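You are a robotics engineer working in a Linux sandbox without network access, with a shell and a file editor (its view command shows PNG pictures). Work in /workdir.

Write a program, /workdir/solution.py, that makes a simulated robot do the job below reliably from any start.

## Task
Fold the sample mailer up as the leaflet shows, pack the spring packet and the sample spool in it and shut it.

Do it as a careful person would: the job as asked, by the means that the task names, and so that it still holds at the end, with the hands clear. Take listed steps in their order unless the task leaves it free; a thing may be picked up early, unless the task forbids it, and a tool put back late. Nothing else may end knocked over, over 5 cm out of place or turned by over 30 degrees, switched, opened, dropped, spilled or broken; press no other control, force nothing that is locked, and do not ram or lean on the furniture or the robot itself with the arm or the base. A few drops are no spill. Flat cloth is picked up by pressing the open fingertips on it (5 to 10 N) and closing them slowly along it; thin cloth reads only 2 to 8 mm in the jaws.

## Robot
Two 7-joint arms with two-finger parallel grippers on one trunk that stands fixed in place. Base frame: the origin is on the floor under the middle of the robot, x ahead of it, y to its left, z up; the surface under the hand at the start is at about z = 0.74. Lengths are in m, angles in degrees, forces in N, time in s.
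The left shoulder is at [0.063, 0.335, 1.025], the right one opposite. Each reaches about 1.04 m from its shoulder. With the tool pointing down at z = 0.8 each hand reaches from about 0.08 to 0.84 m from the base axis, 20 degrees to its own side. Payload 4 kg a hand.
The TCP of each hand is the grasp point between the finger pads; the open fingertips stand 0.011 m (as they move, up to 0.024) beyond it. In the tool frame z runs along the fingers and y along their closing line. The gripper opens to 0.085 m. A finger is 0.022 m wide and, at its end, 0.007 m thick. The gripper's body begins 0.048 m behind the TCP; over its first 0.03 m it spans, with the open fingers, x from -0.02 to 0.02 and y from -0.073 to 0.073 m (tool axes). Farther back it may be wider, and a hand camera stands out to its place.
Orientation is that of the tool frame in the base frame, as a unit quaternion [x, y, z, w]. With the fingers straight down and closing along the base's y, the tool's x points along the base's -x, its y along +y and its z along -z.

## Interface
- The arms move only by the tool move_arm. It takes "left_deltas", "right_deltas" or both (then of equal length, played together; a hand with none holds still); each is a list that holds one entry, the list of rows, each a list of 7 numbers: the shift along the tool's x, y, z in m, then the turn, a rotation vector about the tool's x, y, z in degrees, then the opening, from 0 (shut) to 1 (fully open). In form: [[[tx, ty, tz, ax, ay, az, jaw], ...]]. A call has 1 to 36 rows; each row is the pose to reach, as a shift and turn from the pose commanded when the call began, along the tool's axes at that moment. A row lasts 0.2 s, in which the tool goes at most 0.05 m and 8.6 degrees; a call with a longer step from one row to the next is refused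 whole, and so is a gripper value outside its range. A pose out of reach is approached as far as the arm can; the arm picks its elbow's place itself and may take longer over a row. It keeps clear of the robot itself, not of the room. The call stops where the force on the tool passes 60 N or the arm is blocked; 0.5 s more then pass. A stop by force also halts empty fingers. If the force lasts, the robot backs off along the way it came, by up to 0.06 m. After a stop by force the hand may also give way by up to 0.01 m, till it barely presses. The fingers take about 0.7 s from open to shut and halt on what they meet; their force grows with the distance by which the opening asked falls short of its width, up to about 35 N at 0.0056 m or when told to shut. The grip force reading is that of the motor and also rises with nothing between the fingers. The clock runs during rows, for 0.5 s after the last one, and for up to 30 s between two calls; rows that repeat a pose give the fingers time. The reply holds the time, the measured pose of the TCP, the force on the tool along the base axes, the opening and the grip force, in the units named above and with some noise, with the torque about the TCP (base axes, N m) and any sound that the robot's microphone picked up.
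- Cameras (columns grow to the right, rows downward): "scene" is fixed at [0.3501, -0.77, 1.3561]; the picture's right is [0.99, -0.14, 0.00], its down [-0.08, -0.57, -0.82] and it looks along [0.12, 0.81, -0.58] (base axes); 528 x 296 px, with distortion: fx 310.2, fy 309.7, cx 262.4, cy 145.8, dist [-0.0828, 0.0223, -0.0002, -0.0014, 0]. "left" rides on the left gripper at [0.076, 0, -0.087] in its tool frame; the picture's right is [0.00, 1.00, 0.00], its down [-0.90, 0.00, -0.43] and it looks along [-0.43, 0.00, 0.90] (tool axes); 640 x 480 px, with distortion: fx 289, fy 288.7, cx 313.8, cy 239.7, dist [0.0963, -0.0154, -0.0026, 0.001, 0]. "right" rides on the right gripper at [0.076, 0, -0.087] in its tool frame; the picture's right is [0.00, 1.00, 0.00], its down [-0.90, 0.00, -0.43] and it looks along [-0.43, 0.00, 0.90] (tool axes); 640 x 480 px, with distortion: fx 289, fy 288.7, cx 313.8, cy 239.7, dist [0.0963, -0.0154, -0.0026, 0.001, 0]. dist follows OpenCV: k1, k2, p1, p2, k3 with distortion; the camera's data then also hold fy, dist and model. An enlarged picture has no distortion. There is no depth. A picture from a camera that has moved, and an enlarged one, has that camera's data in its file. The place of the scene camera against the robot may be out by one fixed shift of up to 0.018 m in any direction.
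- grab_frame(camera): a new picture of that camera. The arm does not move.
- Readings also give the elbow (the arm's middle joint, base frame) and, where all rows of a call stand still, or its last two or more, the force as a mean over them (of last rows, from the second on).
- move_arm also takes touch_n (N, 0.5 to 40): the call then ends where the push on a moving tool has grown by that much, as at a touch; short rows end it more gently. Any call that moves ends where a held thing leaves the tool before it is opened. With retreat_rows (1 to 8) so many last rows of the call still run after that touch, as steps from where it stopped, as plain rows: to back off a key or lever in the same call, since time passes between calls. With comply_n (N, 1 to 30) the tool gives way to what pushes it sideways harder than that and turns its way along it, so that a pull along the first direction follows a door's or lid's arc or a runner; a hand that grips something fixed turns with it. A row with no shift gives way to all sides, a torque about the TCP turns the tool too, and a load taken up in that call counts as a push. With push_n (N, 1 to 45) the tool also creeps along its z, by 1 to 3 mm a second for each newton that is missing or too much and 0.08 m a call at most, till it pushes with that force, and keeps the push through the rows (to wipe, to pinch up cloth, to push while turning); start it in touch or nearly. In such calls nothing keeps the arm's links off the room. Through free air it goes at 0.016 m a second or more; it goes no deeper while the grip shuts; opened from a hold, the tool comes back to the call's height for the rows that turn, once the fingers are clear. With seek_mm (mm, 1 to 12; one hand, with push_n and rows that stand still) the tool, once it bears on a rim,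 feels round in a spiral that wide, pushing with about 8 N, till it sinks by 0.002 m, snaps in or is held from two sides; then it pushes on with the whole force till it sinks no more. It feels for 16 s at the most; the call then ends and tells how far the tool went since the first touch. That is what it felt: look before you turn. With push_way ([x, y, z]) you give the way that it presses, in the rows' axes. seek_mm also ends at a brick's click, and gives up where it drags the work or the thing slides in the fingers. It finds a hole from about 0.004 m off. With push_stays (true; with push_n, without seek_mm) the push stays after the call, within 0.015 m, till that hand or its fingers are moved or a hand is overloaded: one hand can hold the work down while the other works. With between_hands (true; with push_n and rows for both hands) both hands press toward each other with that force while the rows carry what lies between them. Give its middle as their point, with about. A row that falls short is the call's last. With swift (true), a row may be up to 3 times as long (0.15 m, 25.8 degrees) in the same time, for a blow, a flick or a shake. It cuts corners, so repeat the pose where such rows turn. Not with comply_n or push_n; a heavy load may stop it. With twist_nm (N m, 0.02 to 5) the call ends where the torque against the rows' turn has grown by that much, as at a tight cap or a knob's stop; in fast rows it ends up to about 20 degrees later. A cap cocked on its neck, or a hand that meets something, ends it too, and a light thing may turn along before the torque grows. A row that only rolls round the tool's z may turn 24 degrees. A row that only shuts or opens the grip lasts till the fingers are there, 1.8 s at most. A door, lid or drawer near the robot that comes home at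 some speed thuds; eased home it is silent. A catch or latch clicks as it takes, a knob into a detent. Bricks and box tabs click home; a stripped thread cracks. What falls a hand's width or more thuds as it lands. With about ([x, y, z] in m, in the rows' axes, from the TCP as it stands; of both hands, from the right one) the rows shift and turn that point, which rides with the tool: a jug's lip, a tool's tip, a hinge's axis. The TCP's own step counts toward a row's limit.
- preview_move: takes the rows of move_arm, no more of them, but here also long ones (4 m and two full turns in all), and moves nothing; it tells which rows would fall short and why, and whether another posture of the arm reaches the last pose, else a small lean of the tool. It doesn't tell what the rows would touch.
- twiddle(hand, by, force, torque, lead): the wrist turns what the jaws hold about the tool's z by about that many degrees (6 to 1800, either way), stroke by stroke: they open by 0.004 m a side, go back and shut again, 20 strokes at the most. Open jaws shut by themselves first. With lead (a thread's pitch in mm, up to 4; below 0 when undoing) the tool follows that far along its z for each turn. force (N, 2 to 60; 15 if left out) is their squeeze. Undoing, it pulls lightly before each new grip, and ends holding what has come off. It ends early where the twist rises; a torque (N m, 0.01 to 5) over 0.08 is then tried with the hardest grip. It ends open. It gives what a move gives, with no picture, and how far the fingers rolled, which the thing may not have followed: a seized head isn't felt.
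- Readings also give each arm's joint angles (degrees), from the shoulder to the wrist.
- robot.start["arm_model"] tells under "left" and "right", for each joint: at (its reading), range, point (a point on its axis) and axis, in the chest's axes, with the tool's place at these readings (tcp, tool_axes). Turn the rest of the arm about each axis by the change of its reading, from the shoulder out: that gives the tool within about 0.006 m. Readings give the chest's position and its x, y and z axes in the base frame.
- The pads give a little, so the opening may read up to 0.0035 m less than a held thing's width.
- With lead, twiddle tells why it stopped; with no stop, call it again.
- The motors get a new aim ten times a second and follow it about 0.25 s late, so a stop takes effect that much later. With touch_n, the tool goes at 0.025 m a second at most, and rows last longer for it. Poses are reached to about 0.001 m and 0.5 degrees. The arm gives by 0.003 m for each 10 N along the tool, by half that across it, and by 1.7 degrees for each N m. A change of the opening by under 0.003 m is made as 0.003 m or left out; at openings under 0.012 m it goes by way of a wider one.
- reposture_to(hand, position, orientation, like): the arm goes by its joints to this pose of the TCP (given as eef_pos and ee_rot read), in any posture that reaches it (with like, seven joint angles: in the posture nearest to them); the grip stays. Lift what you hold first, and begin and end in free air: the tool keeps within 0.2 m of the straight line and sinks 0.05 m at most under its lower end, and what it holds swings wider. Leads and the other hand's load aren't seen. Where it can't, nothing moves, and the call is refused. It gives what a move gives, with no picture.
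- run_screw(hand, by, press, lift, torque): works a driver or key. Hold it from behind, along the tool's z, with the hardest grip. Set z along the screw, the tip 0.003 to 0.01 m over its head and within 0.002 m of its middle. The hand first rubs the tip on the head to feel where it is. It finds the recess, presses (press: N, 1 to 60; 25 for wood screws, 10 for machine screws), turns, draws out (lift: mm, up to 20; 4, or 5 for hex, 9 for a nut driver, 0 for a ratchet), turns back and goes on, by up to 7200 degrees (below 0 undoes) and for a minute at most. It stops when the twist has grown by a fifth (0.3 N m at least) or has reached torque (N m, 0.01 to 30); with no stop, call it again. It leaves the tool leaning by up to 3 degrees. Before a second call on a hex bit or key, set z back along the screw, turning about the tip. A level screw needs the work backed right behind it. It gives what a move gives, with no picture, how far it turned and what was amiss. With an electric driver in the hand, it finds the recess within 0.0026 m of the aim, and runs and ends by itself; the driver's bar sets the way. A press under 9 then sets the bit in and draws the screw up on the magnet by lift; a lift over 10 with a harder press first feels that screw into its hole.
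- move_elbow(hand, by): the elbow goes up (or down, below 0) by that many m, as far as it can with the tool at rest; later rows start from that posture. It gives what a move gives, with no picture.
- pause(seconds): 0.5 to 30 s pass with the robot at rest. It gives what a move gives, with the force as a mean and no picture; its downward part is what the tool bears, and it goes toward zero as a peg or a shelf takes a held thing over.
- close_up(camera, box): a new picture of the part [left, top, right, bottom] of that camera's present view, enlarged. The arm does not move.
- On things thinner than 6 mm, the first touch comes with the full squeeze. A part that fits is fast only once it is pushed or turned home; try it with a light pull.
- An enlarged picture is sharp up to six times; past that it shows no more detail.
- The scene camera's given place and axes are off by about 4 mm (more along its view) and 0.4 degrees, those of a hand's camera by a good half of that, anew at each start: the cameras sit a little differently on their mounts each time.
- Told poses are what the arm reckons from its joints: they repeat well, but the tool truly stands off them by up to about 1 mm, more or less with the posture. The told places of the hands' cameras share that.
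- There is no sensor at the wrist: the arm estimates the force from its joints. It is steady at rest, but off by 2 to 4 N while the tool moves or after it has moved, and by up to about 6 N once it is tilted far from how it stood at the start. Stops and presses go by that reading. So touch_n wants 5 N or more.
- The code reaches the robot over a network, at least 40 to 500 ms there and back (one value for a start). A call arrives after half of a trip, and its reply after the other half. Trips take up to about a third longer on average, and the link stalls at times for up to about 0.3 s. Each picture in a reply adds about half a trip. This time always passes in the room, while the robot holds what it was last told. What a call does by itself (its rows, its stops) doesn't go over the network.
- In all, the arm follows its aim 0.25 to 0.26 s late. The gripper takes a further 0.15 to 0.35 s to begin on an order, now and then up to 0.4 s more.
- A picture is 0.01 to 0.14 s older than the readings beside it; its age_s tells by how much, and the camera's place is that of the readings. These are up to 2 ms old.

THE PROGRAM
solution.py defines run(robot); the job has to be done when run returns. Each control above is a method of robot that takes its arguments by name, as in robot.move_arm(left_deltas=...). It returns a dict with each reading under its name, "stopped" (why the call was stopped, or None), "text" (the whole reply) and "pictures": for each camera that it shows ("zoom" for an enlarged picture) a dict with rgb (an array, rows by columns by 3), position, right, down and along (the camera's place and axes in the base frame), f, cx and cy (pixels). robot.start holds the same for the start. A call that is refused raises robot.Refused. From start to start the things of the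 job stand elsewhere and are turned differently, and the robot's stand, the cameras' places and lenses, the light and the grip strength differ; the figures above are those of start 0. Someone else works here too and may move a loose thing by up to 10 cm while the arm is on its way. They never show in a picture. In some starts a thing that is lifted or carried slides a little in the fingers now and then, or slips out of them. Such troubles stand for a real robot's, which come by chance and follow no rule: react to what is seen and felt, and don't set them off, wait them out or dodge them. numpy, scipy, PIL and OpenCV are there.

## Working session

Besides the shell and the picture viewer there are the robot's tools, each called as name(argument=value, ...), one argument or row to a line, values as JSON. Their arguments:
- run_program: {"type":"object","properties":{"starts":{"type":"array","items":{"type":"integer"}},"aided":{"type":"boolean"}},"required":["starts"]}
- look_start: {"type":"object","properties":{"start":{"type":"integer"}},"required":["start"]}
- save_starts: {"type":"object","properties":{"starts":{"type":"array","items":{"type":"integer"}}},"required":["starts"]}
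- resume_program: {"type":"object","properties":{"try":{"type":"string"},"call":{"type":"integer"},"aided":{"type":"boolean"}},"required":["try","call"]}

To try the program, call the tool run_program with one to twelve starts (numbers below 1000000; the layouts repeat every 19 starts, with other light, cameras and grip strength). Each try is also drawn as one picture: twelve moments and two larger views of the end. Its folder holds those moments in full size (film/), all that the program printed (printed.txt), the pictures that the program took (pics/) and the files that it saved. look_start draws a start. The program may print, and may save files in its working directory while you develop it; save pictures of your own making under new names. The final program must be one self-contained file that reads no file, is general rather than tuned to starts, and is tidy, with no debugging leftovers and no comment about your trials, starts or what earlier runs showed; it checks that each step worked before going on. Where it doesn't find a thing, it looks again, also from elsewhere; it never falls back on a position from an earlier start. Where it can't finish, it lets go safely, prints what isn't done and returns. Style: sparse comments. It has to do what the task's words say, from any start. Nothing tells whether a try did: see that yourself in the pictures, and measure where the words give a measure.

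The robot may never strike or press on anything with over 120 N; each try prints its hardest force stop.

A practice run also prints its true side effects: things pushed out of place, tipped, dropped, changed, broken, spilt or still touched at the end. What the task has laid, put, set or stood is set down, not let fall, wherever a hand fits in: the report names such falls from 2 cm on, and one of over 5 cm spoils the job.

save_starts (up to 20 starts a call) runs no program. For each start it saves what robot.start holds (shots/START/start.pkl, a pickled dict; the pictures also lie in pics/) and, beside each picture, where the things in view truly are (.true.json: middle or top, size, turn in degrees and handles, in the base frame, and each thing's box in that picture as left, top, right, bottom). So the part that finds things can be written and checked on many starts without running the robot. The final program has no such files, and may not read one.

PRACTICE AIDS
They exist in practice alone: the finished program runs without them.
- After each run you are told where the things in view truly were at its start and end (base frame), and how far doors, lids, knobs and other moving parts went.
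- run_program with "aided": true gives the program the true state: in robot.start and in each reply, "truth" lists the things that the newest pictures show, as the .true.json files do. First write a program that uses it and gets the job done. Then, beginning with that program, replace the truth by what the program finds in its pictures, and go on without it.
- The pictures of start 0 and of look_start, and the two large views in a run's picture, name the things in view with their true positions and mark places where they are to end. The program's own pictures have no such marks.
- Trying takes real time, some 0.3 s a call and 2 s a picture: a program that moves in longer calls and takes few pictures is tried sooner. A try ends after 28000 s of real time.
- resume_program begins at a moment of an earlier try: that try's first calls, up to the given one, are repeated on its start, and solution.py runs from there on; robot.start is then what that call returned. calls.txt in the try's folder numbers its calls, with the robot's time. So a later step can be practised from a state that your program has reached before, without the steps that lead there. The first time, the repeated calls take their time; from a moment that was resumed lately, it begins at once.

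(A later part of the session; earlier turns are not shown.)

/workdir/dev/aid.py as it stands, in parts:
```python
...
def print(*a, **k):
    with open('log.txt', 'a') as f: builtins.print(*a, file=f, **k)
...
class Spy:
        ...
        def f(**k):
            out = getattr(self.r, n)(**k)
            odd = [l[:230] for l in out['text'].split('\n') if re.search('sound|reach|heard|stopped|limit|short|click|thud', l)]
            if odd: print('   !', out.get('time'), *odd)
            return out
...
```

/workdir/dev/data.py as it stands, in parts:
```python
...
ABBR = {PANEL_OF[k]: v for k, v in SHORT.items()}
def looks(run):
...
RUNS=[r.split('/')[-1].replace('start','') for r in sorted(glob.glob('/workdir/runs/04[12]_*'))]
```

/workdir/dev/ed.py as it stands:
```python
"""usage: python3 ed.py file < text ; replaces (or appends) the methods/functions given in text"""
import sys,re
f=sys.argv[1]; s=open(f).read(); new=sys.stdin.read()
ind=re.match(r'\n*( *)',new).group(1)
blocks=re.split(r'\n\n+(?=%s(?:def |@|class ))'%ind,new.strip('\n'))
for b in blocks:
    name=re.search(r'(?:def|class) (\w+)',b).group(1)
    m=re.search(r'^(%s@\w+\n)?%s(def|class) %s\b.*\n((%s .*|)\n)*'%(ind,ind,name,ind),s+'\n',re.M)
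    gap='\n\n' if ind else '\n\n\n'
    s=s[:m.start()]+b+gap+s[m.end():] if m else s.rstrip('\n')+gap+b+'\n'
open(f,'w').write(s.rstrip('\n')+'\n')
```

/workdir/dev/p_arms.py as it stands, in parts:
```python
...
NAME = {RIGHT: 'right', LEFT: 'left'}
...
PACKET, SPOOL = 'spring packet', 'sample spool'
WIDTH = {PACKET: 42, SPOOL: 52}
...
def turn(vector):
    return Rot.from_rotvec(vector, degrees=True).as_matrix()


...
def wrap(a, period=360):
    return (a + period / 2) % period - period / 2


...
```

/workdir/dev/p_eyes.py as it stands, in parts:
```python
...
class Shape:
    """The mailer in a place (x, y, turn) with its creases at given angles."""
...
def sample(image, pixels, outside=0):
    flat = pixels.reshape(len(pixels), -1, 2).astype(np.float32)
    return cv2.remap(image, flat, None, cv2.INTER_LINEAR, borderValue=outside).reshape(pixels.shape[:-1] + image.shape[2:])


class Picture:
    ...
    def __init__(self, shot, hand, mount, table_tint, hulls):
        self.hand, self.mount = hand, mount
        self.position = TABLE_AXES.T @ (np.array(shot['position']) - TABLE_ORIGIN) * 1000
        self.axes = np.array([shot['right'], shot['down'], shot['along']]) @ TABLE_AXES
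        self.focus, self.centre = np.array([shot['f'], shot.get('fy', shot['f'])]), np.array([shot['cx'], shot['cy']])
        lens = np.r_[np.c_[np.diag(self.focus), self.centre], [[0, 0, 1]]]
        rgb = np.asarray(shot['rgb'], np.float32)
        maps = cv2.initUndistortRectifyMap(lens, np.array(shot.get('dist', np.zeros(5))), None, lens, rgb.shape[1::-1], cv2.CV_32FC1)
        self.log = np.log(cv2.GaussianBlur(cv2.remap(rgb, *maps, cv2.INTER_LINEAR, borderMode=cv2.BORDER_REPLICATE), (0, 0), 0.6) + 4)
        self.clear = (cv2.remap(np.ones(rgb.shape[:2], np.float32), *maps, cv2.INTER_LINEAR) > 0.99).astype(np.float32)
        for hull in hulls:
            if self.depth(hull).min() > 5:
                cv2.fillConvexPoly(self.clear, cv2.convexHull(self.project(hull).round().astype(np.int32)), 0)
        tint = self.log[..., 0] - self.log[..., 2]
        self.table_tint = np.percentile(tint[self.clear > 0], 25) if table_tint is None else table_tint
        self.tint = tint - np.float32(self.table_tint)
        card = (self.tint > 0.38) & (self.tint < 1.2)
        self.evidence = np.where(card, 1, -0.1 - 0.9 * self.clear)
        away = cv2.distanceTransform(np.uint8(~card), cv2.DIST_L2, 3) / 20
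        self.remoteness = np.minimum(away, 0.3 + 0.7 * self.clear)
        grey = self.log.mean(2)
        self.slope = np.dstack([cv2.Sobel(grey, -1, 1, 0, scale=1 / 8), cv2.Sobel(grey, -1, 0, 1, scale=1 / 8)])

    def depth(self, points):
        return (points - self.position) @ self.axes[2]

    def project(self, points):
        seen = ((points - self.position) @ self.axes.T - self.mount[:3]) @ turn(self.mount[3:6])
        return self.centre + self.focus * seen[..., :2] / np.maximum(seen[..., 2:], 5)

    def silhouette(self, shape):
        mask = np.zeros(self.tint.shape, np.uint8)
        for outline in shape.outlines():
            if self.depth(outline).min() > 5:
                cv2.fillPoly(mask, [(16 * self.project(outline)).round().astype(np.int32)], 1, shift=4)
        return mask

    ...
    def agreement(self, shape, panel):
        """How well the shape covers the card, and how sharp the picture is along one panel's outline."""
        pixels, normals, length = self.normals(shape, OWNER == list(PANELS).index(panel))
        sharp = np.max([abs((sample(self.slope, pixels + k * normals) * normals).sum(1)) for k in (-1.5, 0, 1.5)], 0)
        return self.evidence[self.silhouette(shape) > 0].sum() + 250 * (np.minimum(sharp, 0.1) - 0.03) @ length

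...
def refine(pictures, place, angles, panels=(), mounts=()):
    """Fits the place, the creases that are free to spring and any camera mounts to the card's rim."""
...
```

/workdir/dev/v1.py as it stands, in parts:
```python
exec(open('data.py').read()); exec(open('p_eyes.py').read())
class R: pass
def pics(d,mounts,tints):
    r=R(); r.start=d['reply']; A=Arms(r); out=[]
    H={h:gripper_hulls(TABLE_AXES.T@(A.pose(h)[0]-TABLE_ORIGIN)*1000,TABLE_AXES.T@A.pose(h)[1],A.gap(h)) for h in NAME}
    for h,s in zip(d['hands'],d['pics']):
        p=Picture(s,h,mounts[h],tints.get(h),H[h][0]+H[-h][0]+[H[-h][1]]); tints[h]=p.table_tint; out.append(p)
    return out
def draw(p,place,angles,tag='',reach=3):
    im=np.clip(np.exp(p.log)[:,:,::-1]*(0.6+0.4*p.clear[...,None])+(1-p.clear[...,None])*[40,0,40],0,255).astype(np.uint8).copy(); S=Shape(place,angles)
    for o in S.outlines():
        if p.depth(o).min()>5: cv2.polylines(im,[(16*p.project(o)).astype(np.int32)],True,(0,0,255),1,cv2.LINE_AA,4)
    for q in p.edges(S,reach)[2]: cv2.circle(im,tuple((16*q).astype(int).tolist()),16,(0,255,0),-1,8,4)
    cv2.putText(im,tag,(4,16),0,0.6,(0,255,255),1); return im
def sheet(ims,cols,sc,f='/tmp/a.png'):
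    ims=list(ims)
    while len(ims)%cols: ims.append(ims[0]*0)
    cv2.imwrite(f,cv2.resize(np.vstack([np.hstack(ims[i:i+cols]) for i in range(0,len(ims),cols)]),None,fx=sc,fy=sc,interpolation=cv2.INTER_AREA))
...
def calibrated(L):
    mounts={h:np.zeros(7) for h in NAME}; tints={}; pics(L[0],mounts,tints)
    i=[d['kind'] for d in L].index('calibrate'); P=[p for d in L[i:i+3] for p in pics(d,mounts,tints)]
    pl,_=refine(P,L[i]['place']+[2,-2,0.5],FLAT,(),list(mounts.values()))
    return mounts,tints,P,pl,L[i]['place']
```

View /tmp/a.png

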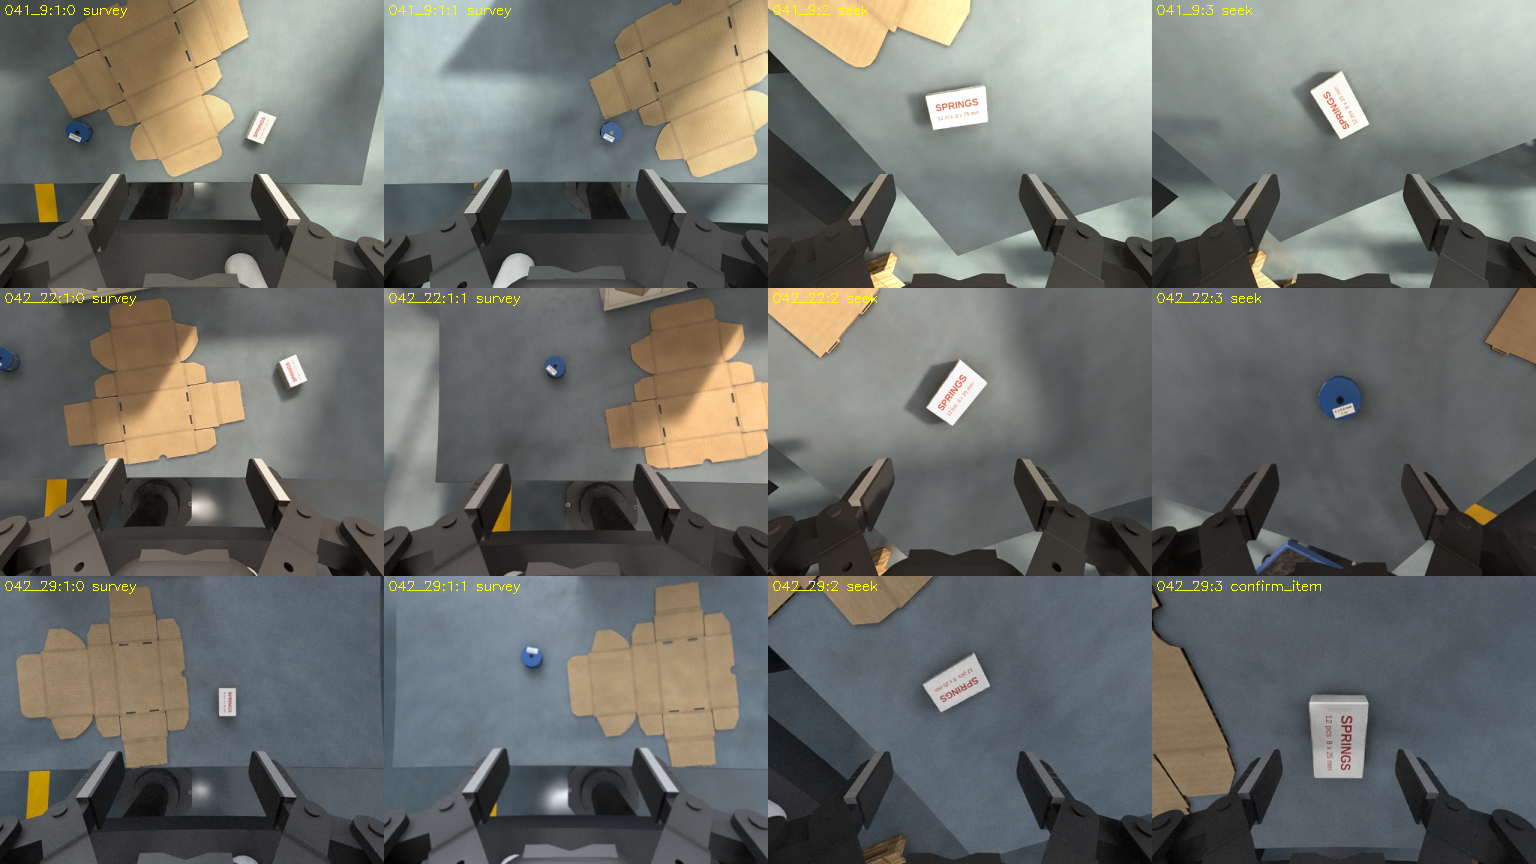

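```bash
cd /workdir/dev; python3 - <<'E'
s=open('p_eyes.py').read()
s=s.replace("""        grey = self.log.mean(2)
        self.slope = np.dstack([cv2.Sobel(grey, -1, 1, 0, scale=1 / 8), cv2.Sobel(grey, -1, 0, 1, scale=1 / 8)])
""","""        grey = self.log.mean(2)
        self.slope = np.dstack([cv2.Sobel(grey, -1, 1, 0, scale=1 / 8), cv2.Sobel(grey, -1, 0, 1, scale=1 / 8)])
        red = self.log @ np.float32([1, -2, 1])
        red -= np.median(red)
        self.colour = {PACKET: np.clip(6 * red, 0, 3) * (grey > cv2.blur(grey, (61, 61)) - 0.3) * (self.tint > 0) * self.clear,
                       SPOOL: (self.tint < -0.4) * self.clear}
        self.contrast = {PACKET: self.log[..., 2], SPOOL: -self.tint}
""")
s+='''

def item_rim(item):
    """Points round the item's top and the outward directions there, in four stretches."""
    if item == SPOOL:
        outward = turn(np.arange(48)[:, None] * [0, 0, 7.5])[:, :, 0]
        return 26 * outward, outward
    outward = np.repeat([[1, 0, 0], [0, 1, 0], [-1, 0, 0], [0, -1, 0]], 12, 0)
    return (outward + np.tile(np.linspace(-0.85, 0.85, 12), 4)[:, None] * outward[:, [1, 0, 2]]) * [35, 21, 0], outward


def grid(centre, span, step):
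    offsets = np.arange(-span, span + step / 2, step)
    return np.dstack(np.meshgrid(centre[0] + offsets, centre[1] + offsets, 18.5))


def fit_item(picture, item, centre):
    rim, outward = item_rim(item)
    place = [*centre[:2], 0]
    for span, step, turns in ((18, 2, np.arange(0, 180, 6)), (2.5, 0.5, np.arange(-5, 6))):
        shifts = grid(place, span, step).reshape(-1, 1, 3)
        headings = place[2] + turns if item == PACKET else [0]
        margin = step / 2 + picture.depth(centre) / 220

        def beside(heading, offset):
            return sample(picture.contrast[item], picture.project((rim + offset * outward) @ turn([0, 0, -heading]) + shifts), np.nan)
        steps = np.nan_to_num([beside(a, -margin) - beside(a, margin) for a in headings])
        sides = np.tanh(steps / 0.25).reshape(len(headings), -1, 4, 12).mean(3)
        score = (sides.mean(2) + sides.min(2)) / 2
        a, k = np.unravel_index(score.argmax(), score.shape)
        place = np.array([*shifts[k, 0, :2], headings[a]])
    return score.max(), place


def find_item(pictures, item, centre, span):
    """The item's place and heading: a patch of its colour that has its outline too."""
    points = grid(centre, span, 3)
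    fits = [(0.0, None, 0)]
    for picture in pictures:
        colour = cv2.GaussianBlur(sample(picture.colour[item], picture.project(points)), (0, 0), 3.5)
        for _ in range(3):
            peak = points.reshape(-1, 3)[colour.argmax()]
            if colour.max() > 0.15:
                fits.append(fit_item(picture, item, peak) + (colour.max(),))
            colour[np.linalg.norm(points - peak, axis=2) < 45] = 0
    return fits[1:]
'''
open('p_eyes.py','w').write(s)
E
cat > v6.py <<'E'
exec(open('v1.py').read())
T={};F={}
for run in RUNS:
    L=looks(run); mounts={h:np.zeros(7) for h in NAME}; tints={}
    for d in L:
        if d['kind'] not in('survey','seek','confirm_item','survey_sides'): continue
        P=pics(d,mounts,tints)
        for item in WIDTH:
            if item not in d['true_items']: continue
            tr=d['true_items'][item]
            if d['kind'] in('seek','confirm_item') and np.hypot(*(P[0].position-tr)[:2])>160: continue
            c,sp={'survey':((0,500),640),'survey_sides':(d['place'],110)}.get(d['kind'],(tr,200))
            t=time.time(); fits=find_item(P,item,c,sp); t=time.time()-t
            good=[f for f in fits if np.hypot(*(f[1]-tr)[:2])<20]; bad=[f for f in fits if np.hypot(*(f[1]-tr)[:2])>=20]
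            if good:
                g=max(good,key=lambda f:f[0]); T.setdefault((d['kind'],item),[]).append([g[0],g[2],np.hypot(*(g[1]-tr)[:2]),abs(wrap(g[1][2]-tr[2],180))*(item==PACKET),t])
            elif abs(tr-np.r_[c[0],c[1],tr[2]]).max()<sp: print('missed',d['id'],d['kind'],item,tr,item in d['truth'])
            if bad:
                g=max(bad,key=lambda f:f[0]); F.setdefault((d['kind'],item),[]).append((round(float(g[0]),2),round(float(g[2]),2),d['id'],g[1].round().tolist()))
for k,v in T.items(): v=np.array(v); print(k,len(v),'min',v.min(0).round(2).tolist(),'mean',v.mean(0).round(2).tolist(),'max',v.max(0).round(2).tolist())
for k,v in F.items(): print('false',k,len(v),sorted(v)[::-1][:3])
E
python3 v6.py
```

```text
missed 042_19:46 survey_sides spring packet [ 38. 507. 269.] True
missed 042_19:46 survey_sides sample spool [-31. 507. 213.] True
missed 042_22:40 survey_sides spring packet [ 40. 503. 269.] True
missed 042_22:40 survey_sides sample spool [-30. 503. 170.] True
missed 042_23:42 survey_sides spring packet [ 36. 506.  90.] True
missed 042_23:42 survey_sides sample spool [-33. 505. 256.] True
missed 042_26:42 survey_sides spring packet [ 39. 508.  89.] True
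missed 042_26:42 survey_sides sample spool [-32. 507.  90.] True
missed 042_29:42 survey_sides sample spool [-33. 502.  22.] True
('survey', 'spring packet') 20 min [0.41, 0.51, 0.5, 0.0, 0.39] mean [0.92, 0.62, 3.11, 0.6, 0.46] max [0.99, 0.93, 7.57, 2.0, 0.49]
('survey', 'sample spool') 20 min [0.68, 0.72, 1.12, 0.0, 0.04] mean [0.9, 0.83, 3.88, 0.0, 0.05] max [0.97, 0.89, 6.73, 0.0, 0.06]
('seek', 'spring packet') 28 min [0.93, 0.41, 0.0, 0.0, 0.06] mean [0.98, 0.55, 1.88, 0.32, 0.1] max [1.0, 0.82, 3.35, 1.0, 0.21]
('seek', 'sample spool') 33 min [0.89, 0.77, 1.0, 0.0, 0.0] mean [0.96, 0.8, 2.97, 0.0, 0.01] max [0.99, 0.83, 6.18, 0.0, 0.01]
('confirm_item', 'spring packet') 10 min [0.25, 0.31, 1.12, 0.0, 0.07] mean [0.62, 0.36, 3.87, 0.3, 0.14] max [0.86, 0.53, 9.18, 1.0, 0.22]
('confirm_item', 'sample spool') 13 min [0.47, 0.2, 1.0, 0.0, 0.0] mean [0.77, 0.76, 3.69, 0.0, 0.01] max [0.94, 0.83, 7.28, 0.0, 0.01]
('survey_sides', 'spring packet') 11 min [0.08, 0.49, 2.87, 0.0, 0.14] mean [0.91, 0.54, 7.43, 2.91, 0.18] max [1.0, 0.62, 17.8, 28.0, 0.45]
('survey_sides', 'sample spool') 5 min [0.94, 0.78, 2.69, 0.0, 0.01] mean [0.97, 0.8, 3.62, 0.0, 0.01] max [1.0, 0.82, 4.14, 0.0, 0.01]
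false ('survey', 'spring packet') 20 [(0.26, 0.31, '042_33:1', [-259.0, 156.0, 2.0]), (0.25, 0.31, '042_33:10', [-268.0, 164.0, 17.0]), (0.24, 0.42, '042_23:8', [134.0, 170.0, 96.0])]
false ('survey', 'sample spool') 5 [(0.42, 0.26, '042_26:1', [-242.0, 590.0, 0.0]), (0.2, 0.16, '042_33:1', [-136.0, 501.0, 0.0]), (0.1, 0.21, '041_17:6', [-412.0, 450.0, 0.0])]
false ('seek', 'spring packet') 8 [(0.23, 0.19, '041_9:3', [478.0, 542.0, 1.0]), (0.21, 0.17, '041_5:2', [312.0, 680.0, 170.0]), (0.21, 0.16, '042_29:2', [315.0, 458.0, 175.0])]
false ('survey_sides', 'spring packet') 7 [(0.6, 0.23, '042_23:36', [-35.0, 491.0, 68.0]), (0.53, 0.2, '042_19:40', [-31.0, 508.0, 173.0]), (0.22, 0.47, '042_29:42', [13.0, 538.0, 4.0])]
false ('confirm_item', 'spring packet') 6 [(0.19, 0.44, '042_26:3', [263.0, 213.0, 92.0]), (0.16, 0.19, '042_23:30', [537.0, 328.0, 41.0]), (0.15, 0.18, '042_33:3', [484.0, 442.0, 136.0])]
false ('confirm_item', 'sample spool') 3 [(0.14, 0.16, '042_23:6', [-250.0, 489.0, 0.0]), (0.13, 0.38, '042_22:32', [-555.0, 384.0, 0.0]), (0.07, 0.2, '042_29:34', [-422.0, 438.0, 0.0])]
```

```bash
cd /workdir/dev; cat > v7.py <<'E'
exec(open('v1.py').read())
ims=[]
for run in RUNS:
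    L=looks(run); mounts,tints,*_=calibrated(L)
    for d in L:
        if d['kind'] not in('survey','seek','confirm_item','survey_sides'): continue
        P=pics(d,mounts,tints)
        for item in WIDTH:
            if item not in d['true_items']: continue
            tr=d['true_items'][item]
            if d['kind'] in('seek','confirm_item') and np.hypot(*(P[0].position-tr)[:2])>160: continue
            good=[(f,p) for p in P for f in find_item([p],item,tr,60) if np.hypot(*(f[1]-tr)[:2])<20]
            if not good: continue
            g,p=max(good,key=lambda f:f[0][0]); e=np.hypot(*(g[1]-tr)[:2])
            if g[0]<0.7 or e>4.5:
                print(d['id'],d['kind'],item,round(g[0],2),(g[1]-tr)[:2])
                im=np.exp(p.log)[:,:,::-1].clip(0,255).astype(np.uint8).copy(); rim,_=item_rim(item)
                for pl,col in((g[1],(0,255,0)),(tr,(0,0,255))):
                    q=p.project(rim@turn([0,0,-pl[2]])+[*pl[:2],18.5])
                    for u in q: cv2.circle(im,tuple((16*u).astype(int).tolist()),6,col,-1,8,4)
                c=q.mean(0); r=int(max(30,1.4*abs(q-c).max()))
                im=cv2.resize(cv2.getRectSubPix(im,(2*r,2*r),tuple(map(float,c))),(240,240)); cv2.putText(im,d['id']+d['kind'][:9],(2,12),0,0.4,(0,255,255)); ims.append(im)
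sheet(ims[:24],6,1)
E
python3 v7.py
```

```text
041_17:1 survey spring packet 0.41 [-2.  -5.5]
042_19:32 survey_sides spring packet 0.45 [0.  0.5]
042_19:32 survey_sides sample spool 0.4 [11.  9.]
042_19:36 survey_sides sample spool 0.41 [11.5  9.5]
042_22:28 confirm_item spring packet 0.36 [-1.   1.5]
042_23:28 survey_sides sample spool 0.56 [ 4.5 -2. ]
042_23:32 survey_sides sample spool 0.55 [ 4.5 -1.5]
042_26:1 survey sample spool 0.69 [ 1.  -0.5]
042_26:28 survey_sides sample spool 0.48 [0. 5.]
042_26:32 survey_sides sample spool 0.47 [2.5 5. ]
042_29:28 survey_sides spring packet 0.7 [-4.5  1.5]
042_29:28 survey_sides sample spool 0.75 [5.  0.5]
042_29:32 survey_sides sample spool 0.79 [4.5 0.5]
042_29:42 survey_sides spring packet 0.08 [-14.    9.5]
042_33:1 survey sample spool 0.97 [ 4.5 -2. ]
042_33:6 confirm_item sample spool 0.55 [ 3.  -0.5]
```

View /tmp/a.png

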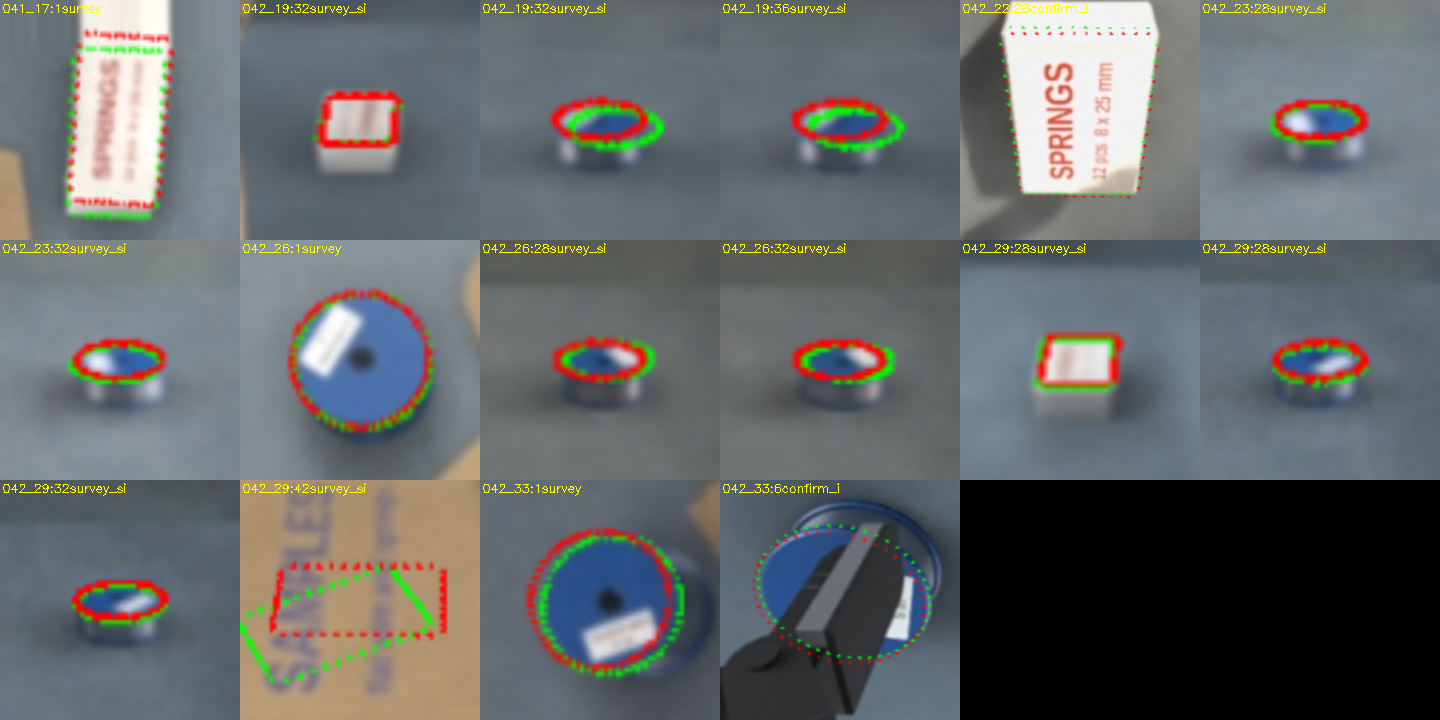

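```bash
cd /workdir/dev; python3 ed.py p_eyes.py <<'E'
def fit_item(picture, item, centre):
    def contrast(heading):
        rim, outward = (points @ turn([0, 0, -heading]) for points in item_rim(item))
        foot = (((picture.position - centre - rim) * outward).sum(1, keepdims=True) > 0) * [0, 0, -ITEM_HEIGHT]
        inside, outside = (sample(picture.contrast[item], picture.project(points + shifts), np.nan)
                           for points in (rim - margin * outward, rim + margin * outward + foot))
        sides = np.tanh(np.nan_to_num(inside - outside) / 0.25).reshape(-1, 4, 12).mean(2)
        return (sides.mean(1) + sides.min(1)) / 2
    place = [*centre[:2], 0]
    for span, step, turns in ((18, 2, np.arange(0, 180, 6)), (2.5, 0.5, np.arange(-5, 6))):
        shifts, margin = grid(place, span, step).reshape(-1, 1, 3), step / 2 + picture.depth(centre) / 220
        headings = place[2] + turns if item == PACKET else [0]
        score = np.array([contrast(heading) for heading in headings])
        a, k = np.unravel_index(score.argmax(), score.shape)
        place = np.array([*shifts[k, 0, :2], headings[a]])
    return score.max(), place
E
sed -i 's/centre\[1\] + offsets, 18.5))/centre[1] + offsets, ITEM_HEIGHT))/; s/self.contrast = {PACKET: self.log\[..., 2\], SPOOL/self.contrast = {PACKET: self.log[..., 1:].mean(2), SPOOL/' p_eyes.py
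sed -i 's/^SQUEEZE = .*/&\nITEM_HEIGHT = 18.5/' p_arms.py
python3 v6.py | grep -v 'missed.*sides' | cut -c1-220
cat > v8.py <<'E'
exec(open('v1.py').read())
ims=[]
for a in sys.argv[1:]:
    run,n=a.split(':'); L=looks(run); mounts,tints,*_=calibrated(L); d=L[int(n)-1]; P=pics(d,mounts,tints)
    print(a,d['kind'],d['panels'],{ABBR[k]:round(v) for k,v in d['true'].items() if k in ABBR})
    ims+=[np.exp(P[0].log)[:,:,::-1].clip(0,255).astype(np.uint8),draw(P[0],d['place'],d['true'],a)]
sheet(ims,4,0.6)
E
python3 v8.py 041_9:35 041_9:36 041_9:37 041_9:38 041_9:39 042_19:42
```

```text
('survey', 'spring packet') 20 min [0.41, 0.51, 0.71, 0.0, 0.34] mean [0.94, 0.62, 3.11, 0.65, 0.43] max [1.0, 0.93, 6.58, 4.0, 0.48]
('survey', 'sample spool') 20 min [0.83, 0.72, 1.0, 0.0, 0.03] mean [0.95, 0.83, 4.05, 0.0, 0.05] max [0.99, 0.89, 7.07, 0.0, 0.06]
('seek', 'spring packet') 28 min [0.95, 0.41, 0.0, 0.0, 0.06] mean [0.99, 0.55, 1.92, 0.32, 0.09] max [1.0, 0.82, 2.92, 1.0, 0.2]
('seek', 'sample spool') 33 min [0.96, 0.77, 0.5, 0.0, 0.0] mean [0.98, 0.8, 2.71, 0.0, 0.01] max [0.99, 0.83, 6.08, 0.0, 0.01]
('confirm_item', 'spring packet') 10 min [0.53, 0.31, 1.41, 0.0, 0.06] mean [0.85, 0.36, 3.63, 0.7, 0.13] max [0.99, 0.53, 7.11, 3.0, 0.2]
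('confirm_item', 'sample spool') 13 min [0.53, 0.2, 1.58, 0.0, 0.0] mean [0.87, 0.76, 4.13, 0.0, 0.01] max [0.99, 0.83, 7.43, 0.0, 0.01]
('survey_sides', 'spring packet') 10 min [0.99, 0.49, 1.41, 0.0, 0.11] mean [1.0, 0.54, 7.17, 0.7, 0.14] max [1.0, 0.61, 13.46, 2.0, 0.19]
('survey_sides', 'sample spool') 5 min [0.97, 0.7, 3.64, 0.0, 0.01] mean [0.99, 0.78, 6.72, 0.0, 0.01] max [1.0, 0.82, 14.08, 0.0, 0.01]
false ('survey', 'spring packet') 20 [(0.65, 0.31, '042_33:1', [-259.0, 156.0, 2.0]), (0.45, 0.31, '042_33:10', [-266.0, 162.0, 14.0]), (0.42, 0.42, '042_22:6', [108.0, 167.0, 95.0])]
false ('survey', 'sample spool') 4 [(0.44, 0.26, '042_26:1', [-230.0, 588.0, 0.0]), (0.33, 0.16, '042_33:1', [-139.0, 508.0, 0.0]), (0.08, 0.16, '041_2:6', [-424.0, 446.0, 0.0])]
false ('seek', 'spring packet') 9 [(0.25, 0.42, '042_33:2', [316.0, 170.0, 90.0]), (0.24, 0.42, '042_26:2', [148.0, 178.0, 131.0]), (0.23, 0.16, '042_29:2', [315.0, 457.0, 175.0])]
false ('survey_sides', 'spring packet') 7 [(0.65, 0.23, '042_23:36', [-39.0, 491.0, 69.0]), (0.48, 0.2, '042_19:40', [-37.0, 516.0, 93.0]), (0.37, 0.41, '042_22:40', [123.0, 547.0, 90.0])]
false ('confirm_item', 'spring packet') 6 [(0.23, 0.19, '042_23:30', [548.0, 358.0, 118.0]), (0.2, 0.44, '042_26:3', [287.0, 208.0, 173.0]), (0.2, 0.19, '042_22:28', [466.0, 596.0, 8.0])]
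false ('confirm_item', 'sample spool') 3 [(0.19, 0.44, '042_22:32', [-513.0, 418.0, 0.0]), (0.17, 0.16, '042_23:6', [-250.0, 488.0, 0.0]), (0.09, 0.2, '042_29:34', [-423.0, 434.0, 0.0])]
041_9:35 view ('back', 'lid', 'tuck') {'F': 90, 'B': 89, 'L': 0, 'K': 38, 'rfe': 90, 'rbe': 90, 'rO': 90, 'rT': 87, 'rI': 92, 'rW': 1, 'lfe': 90, 'lbe': 90, 'lO': 90, 'lT': 87, 'lI': 92, 'lW': -1}
041_9:36 view ('back', 'left wing') {'F': 90, 'B': 89, 'L': -1, 'K': 38, 'rfe': 90, 'rbe': 90, 'rO': 90, 'rT': 87, 'rI': 92, 'rW': 1, 'lfe': 90, 'lbe': 90, 'lO': 90, 'lT': 87, 'lI': 92, 'lW': 101}
041_9:37 view ('back', 'lid', 'tuck') {'F': 90, 'B': 89, 'L': -1, 'K': 38, 'rfe': 90, 'rbe': 90, 'rO': 90, 'rT': 87, 'rI': 92, 'rW': 1, 'lfe': 90, 'lbe': 90, 'lO': 90, 'lT': 87, 'lI': 92, 'lW': 101}
041_9:38 view ('back', 'right wing') {'F': 90, 'B': 89, 'L': -1, 'K': 38, 'rfe': 90, 'rbe': 90, 'rO': 90, 'rT': 87, 'rI': 92, 'rW': 101, 'lfe': 90, 'lbe': 90, 'lO': 90, 'lT': 87, 'lI': 92, 'lW': 101}
041_9:39 view ('back', 'lid', 'tuck') {'F': 90, 'B': 90, 'L': 1, 'K': 50, 'rfe': 90, 'rbe': 90, 'rO': 90, 'rT': 87, 'rI': 92, 'rW': 101, 'lfe': 90, 'lbe': 90, 'lO': 90, 'lT': 87, 'lI': 92, 'lW': 101}
042_19:42 view ('back', 'left wing') {'F': 90, 'B': 89, 'L': -1, 'K': 38, 'rfe': 90, 'rbe': 90, 'rO': 90, 'rT': 89, 'rI': 90, 'rW': -1, 'lfe': 90, 'lbe': 90, 'lO': 90, 'lT': 90, 'lI': 90, 'lW': 101}
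```

View /tmp/a.png

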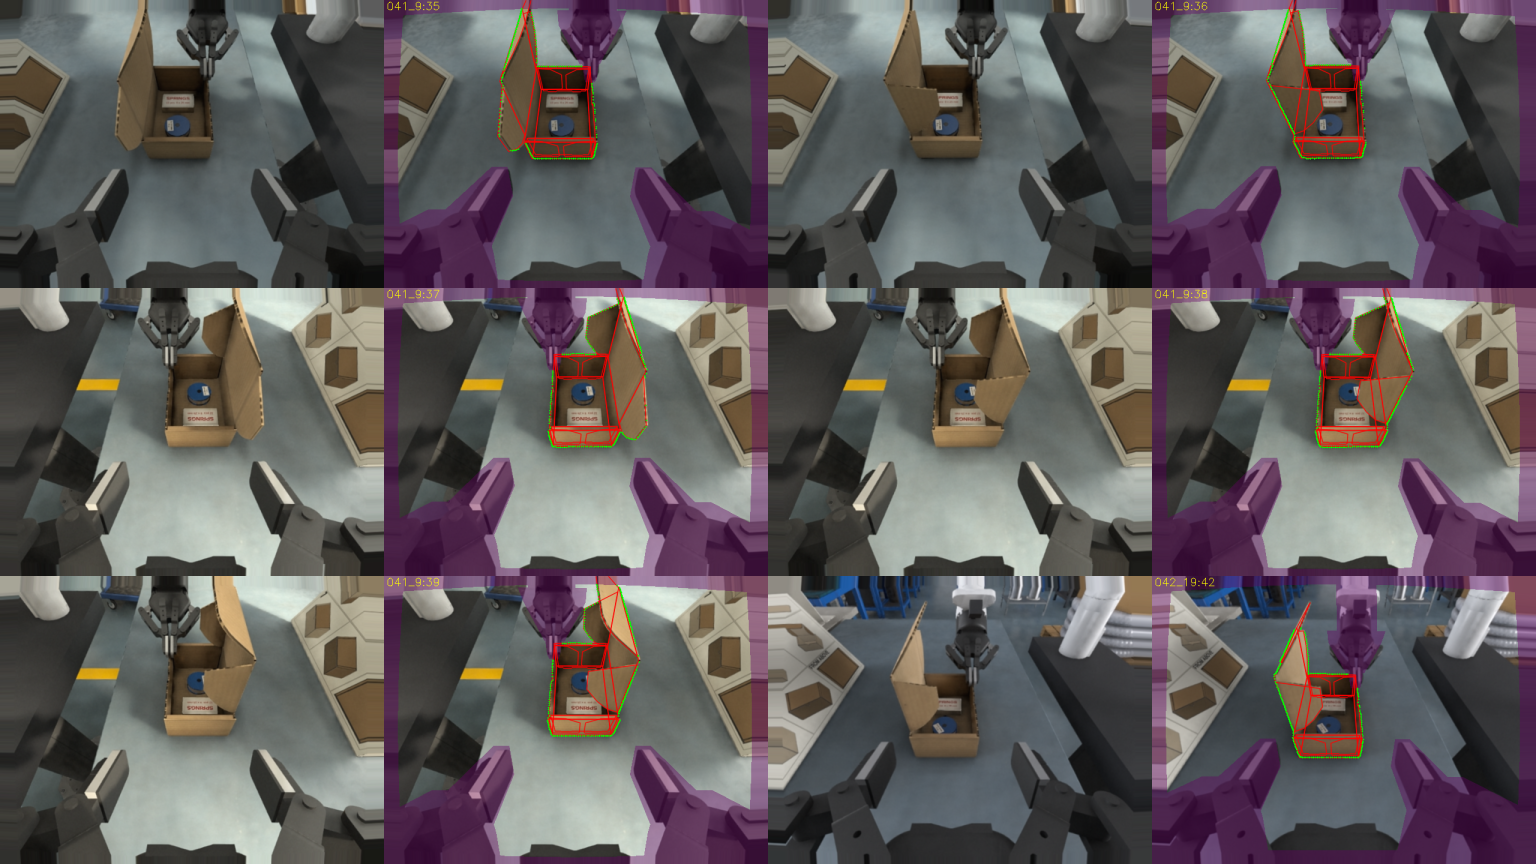

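```bash
cd /workdir/dev; cat > v9.py <<'E'
exec(open('v1.py').read())
for run in RUNS:
    L=looks(run); mounts,tints,*_=calibrated(L)
    for d in L:
        w=[p for p in d['panels'] if 'wing' in p]
        if not w: continue
        w=w[0]; P=pics(d,mounts,tints); ang={k:(90. if v>70 and k.split()[-1] in('ear','outer','top','inner','front') else v) for k,v in d['true'].items()}
        pl,ang=refine(P,d['place'],ang)
        A=np.arange(0,118,3); ev=np.array([P[0].evidence[P[0].silhouette(Shape(pl,{**ang,w:a}))>0].sum() for a in A]); sc=np.array([P[0].agreement(Shape(pl,{**ang,w:a}),w) for a in A])
        print(d['id'],round(d['true'][w]),A[sc.argmax()],'ev',((ev-ev.max()).reshape(-1,4).max(1)/100).round().astype(int),'sharp',((sc-ev).reshape(-1,4).max(1)/100).round().astype(int))
E
python3 v9.py
```

```text
041_17:36 102 102 ev [-17  -5   0   0   0   0   0   0   0   0] sharp [3 4 7 4 4 4 3 7 9 7]
041_17:38 102 102 ev [-15  -4   0   0   0   0   0   0   0   0] sharp [1 2 3 2 2 2 2 5 8 6]
041_2:43 101 102 ev [-17  -5   0   0   0   0   0   0   0   0] sharp [ 4  6  8  5  4  5  5  9 11  8]
041_2:45 101 102 ev [-16  -4   0   0   0   0   0   0   0   0] sharp [2 4 5 2 3 3 2 6 7 5]
041_5:35 94 96 ev [-13  -2   0   0   0   0   0   0   0   0] sharp [3 5 7 3 4 4 5 8 8 5]
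041_5:37 101 102 ev [-16  -4   0   0   0   0   0   0   0   0] sharp [3 5 8 4 5 4 4 7 9 7]
041_9:36 101 102 ev [-14  -3   0   0   0   0   0   0   0   0] sharp [3 5 7 3 3 4 3 5 8 7]
041_9:38 101 102 ev [-16  -5   0   0   0   0   0   0   0   0] sharp [-1  0  0  0  1  1  1  4  7  4]
042_19:42 101 102 ev [-12  -1   0   0   0   0   0   0   0   0] sharp [ 4  8  8  4  4  4  4  7 10  8]
042_19:44 94 99 ev [-14  -2   0   0   0   0   0   0   0   0] sharp [1 3 4 2 3 2 5 9 9 4]
042_22:36 101 102 ev [-12  -1   0   0   0   0   0   0   0   0] sharp [3 6 8 3 3 4 4 7 9 7]
042_22:38 102 102 ev [-11  -1   0   0   0   0   0   0   0   0] sharp [ 4  8  8  4  5  4  5  7 11  8]
042_23:38 101 102 ev [-10   0   0   0   0   0   0   0   0   0] sharp [2 4 4 2 2 2 3 6 8 7]
042_23:40 101 102 ev [-11  -1   0   0   0   0   0   0   0   0] sharp [2 5 5 3 3 3 4 6 8 6]
042_26:38 94 93 ev [-14  -3   0   0   0   0   0   0   0   0] sharp [1 2 4 2 1 2 3 7 7 4]
042_26:40 95 96 ev [-11  -1   0   0   0   0   0   0   0   0] sharp [3 6 6 3 4 4 5 9 9 5]
042_29:38 93 90 ev [-12  -1   0  -1  -1  -1  -1  -1  -1  -1] sharp [1 4 5 2 2 2 4 6 6 4]
042_29:40 93 93 ev [-12  -1   0   0   0   0   0   0   0   0] sharp [3 6 7 4 4 4 6 9 9 5]
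```

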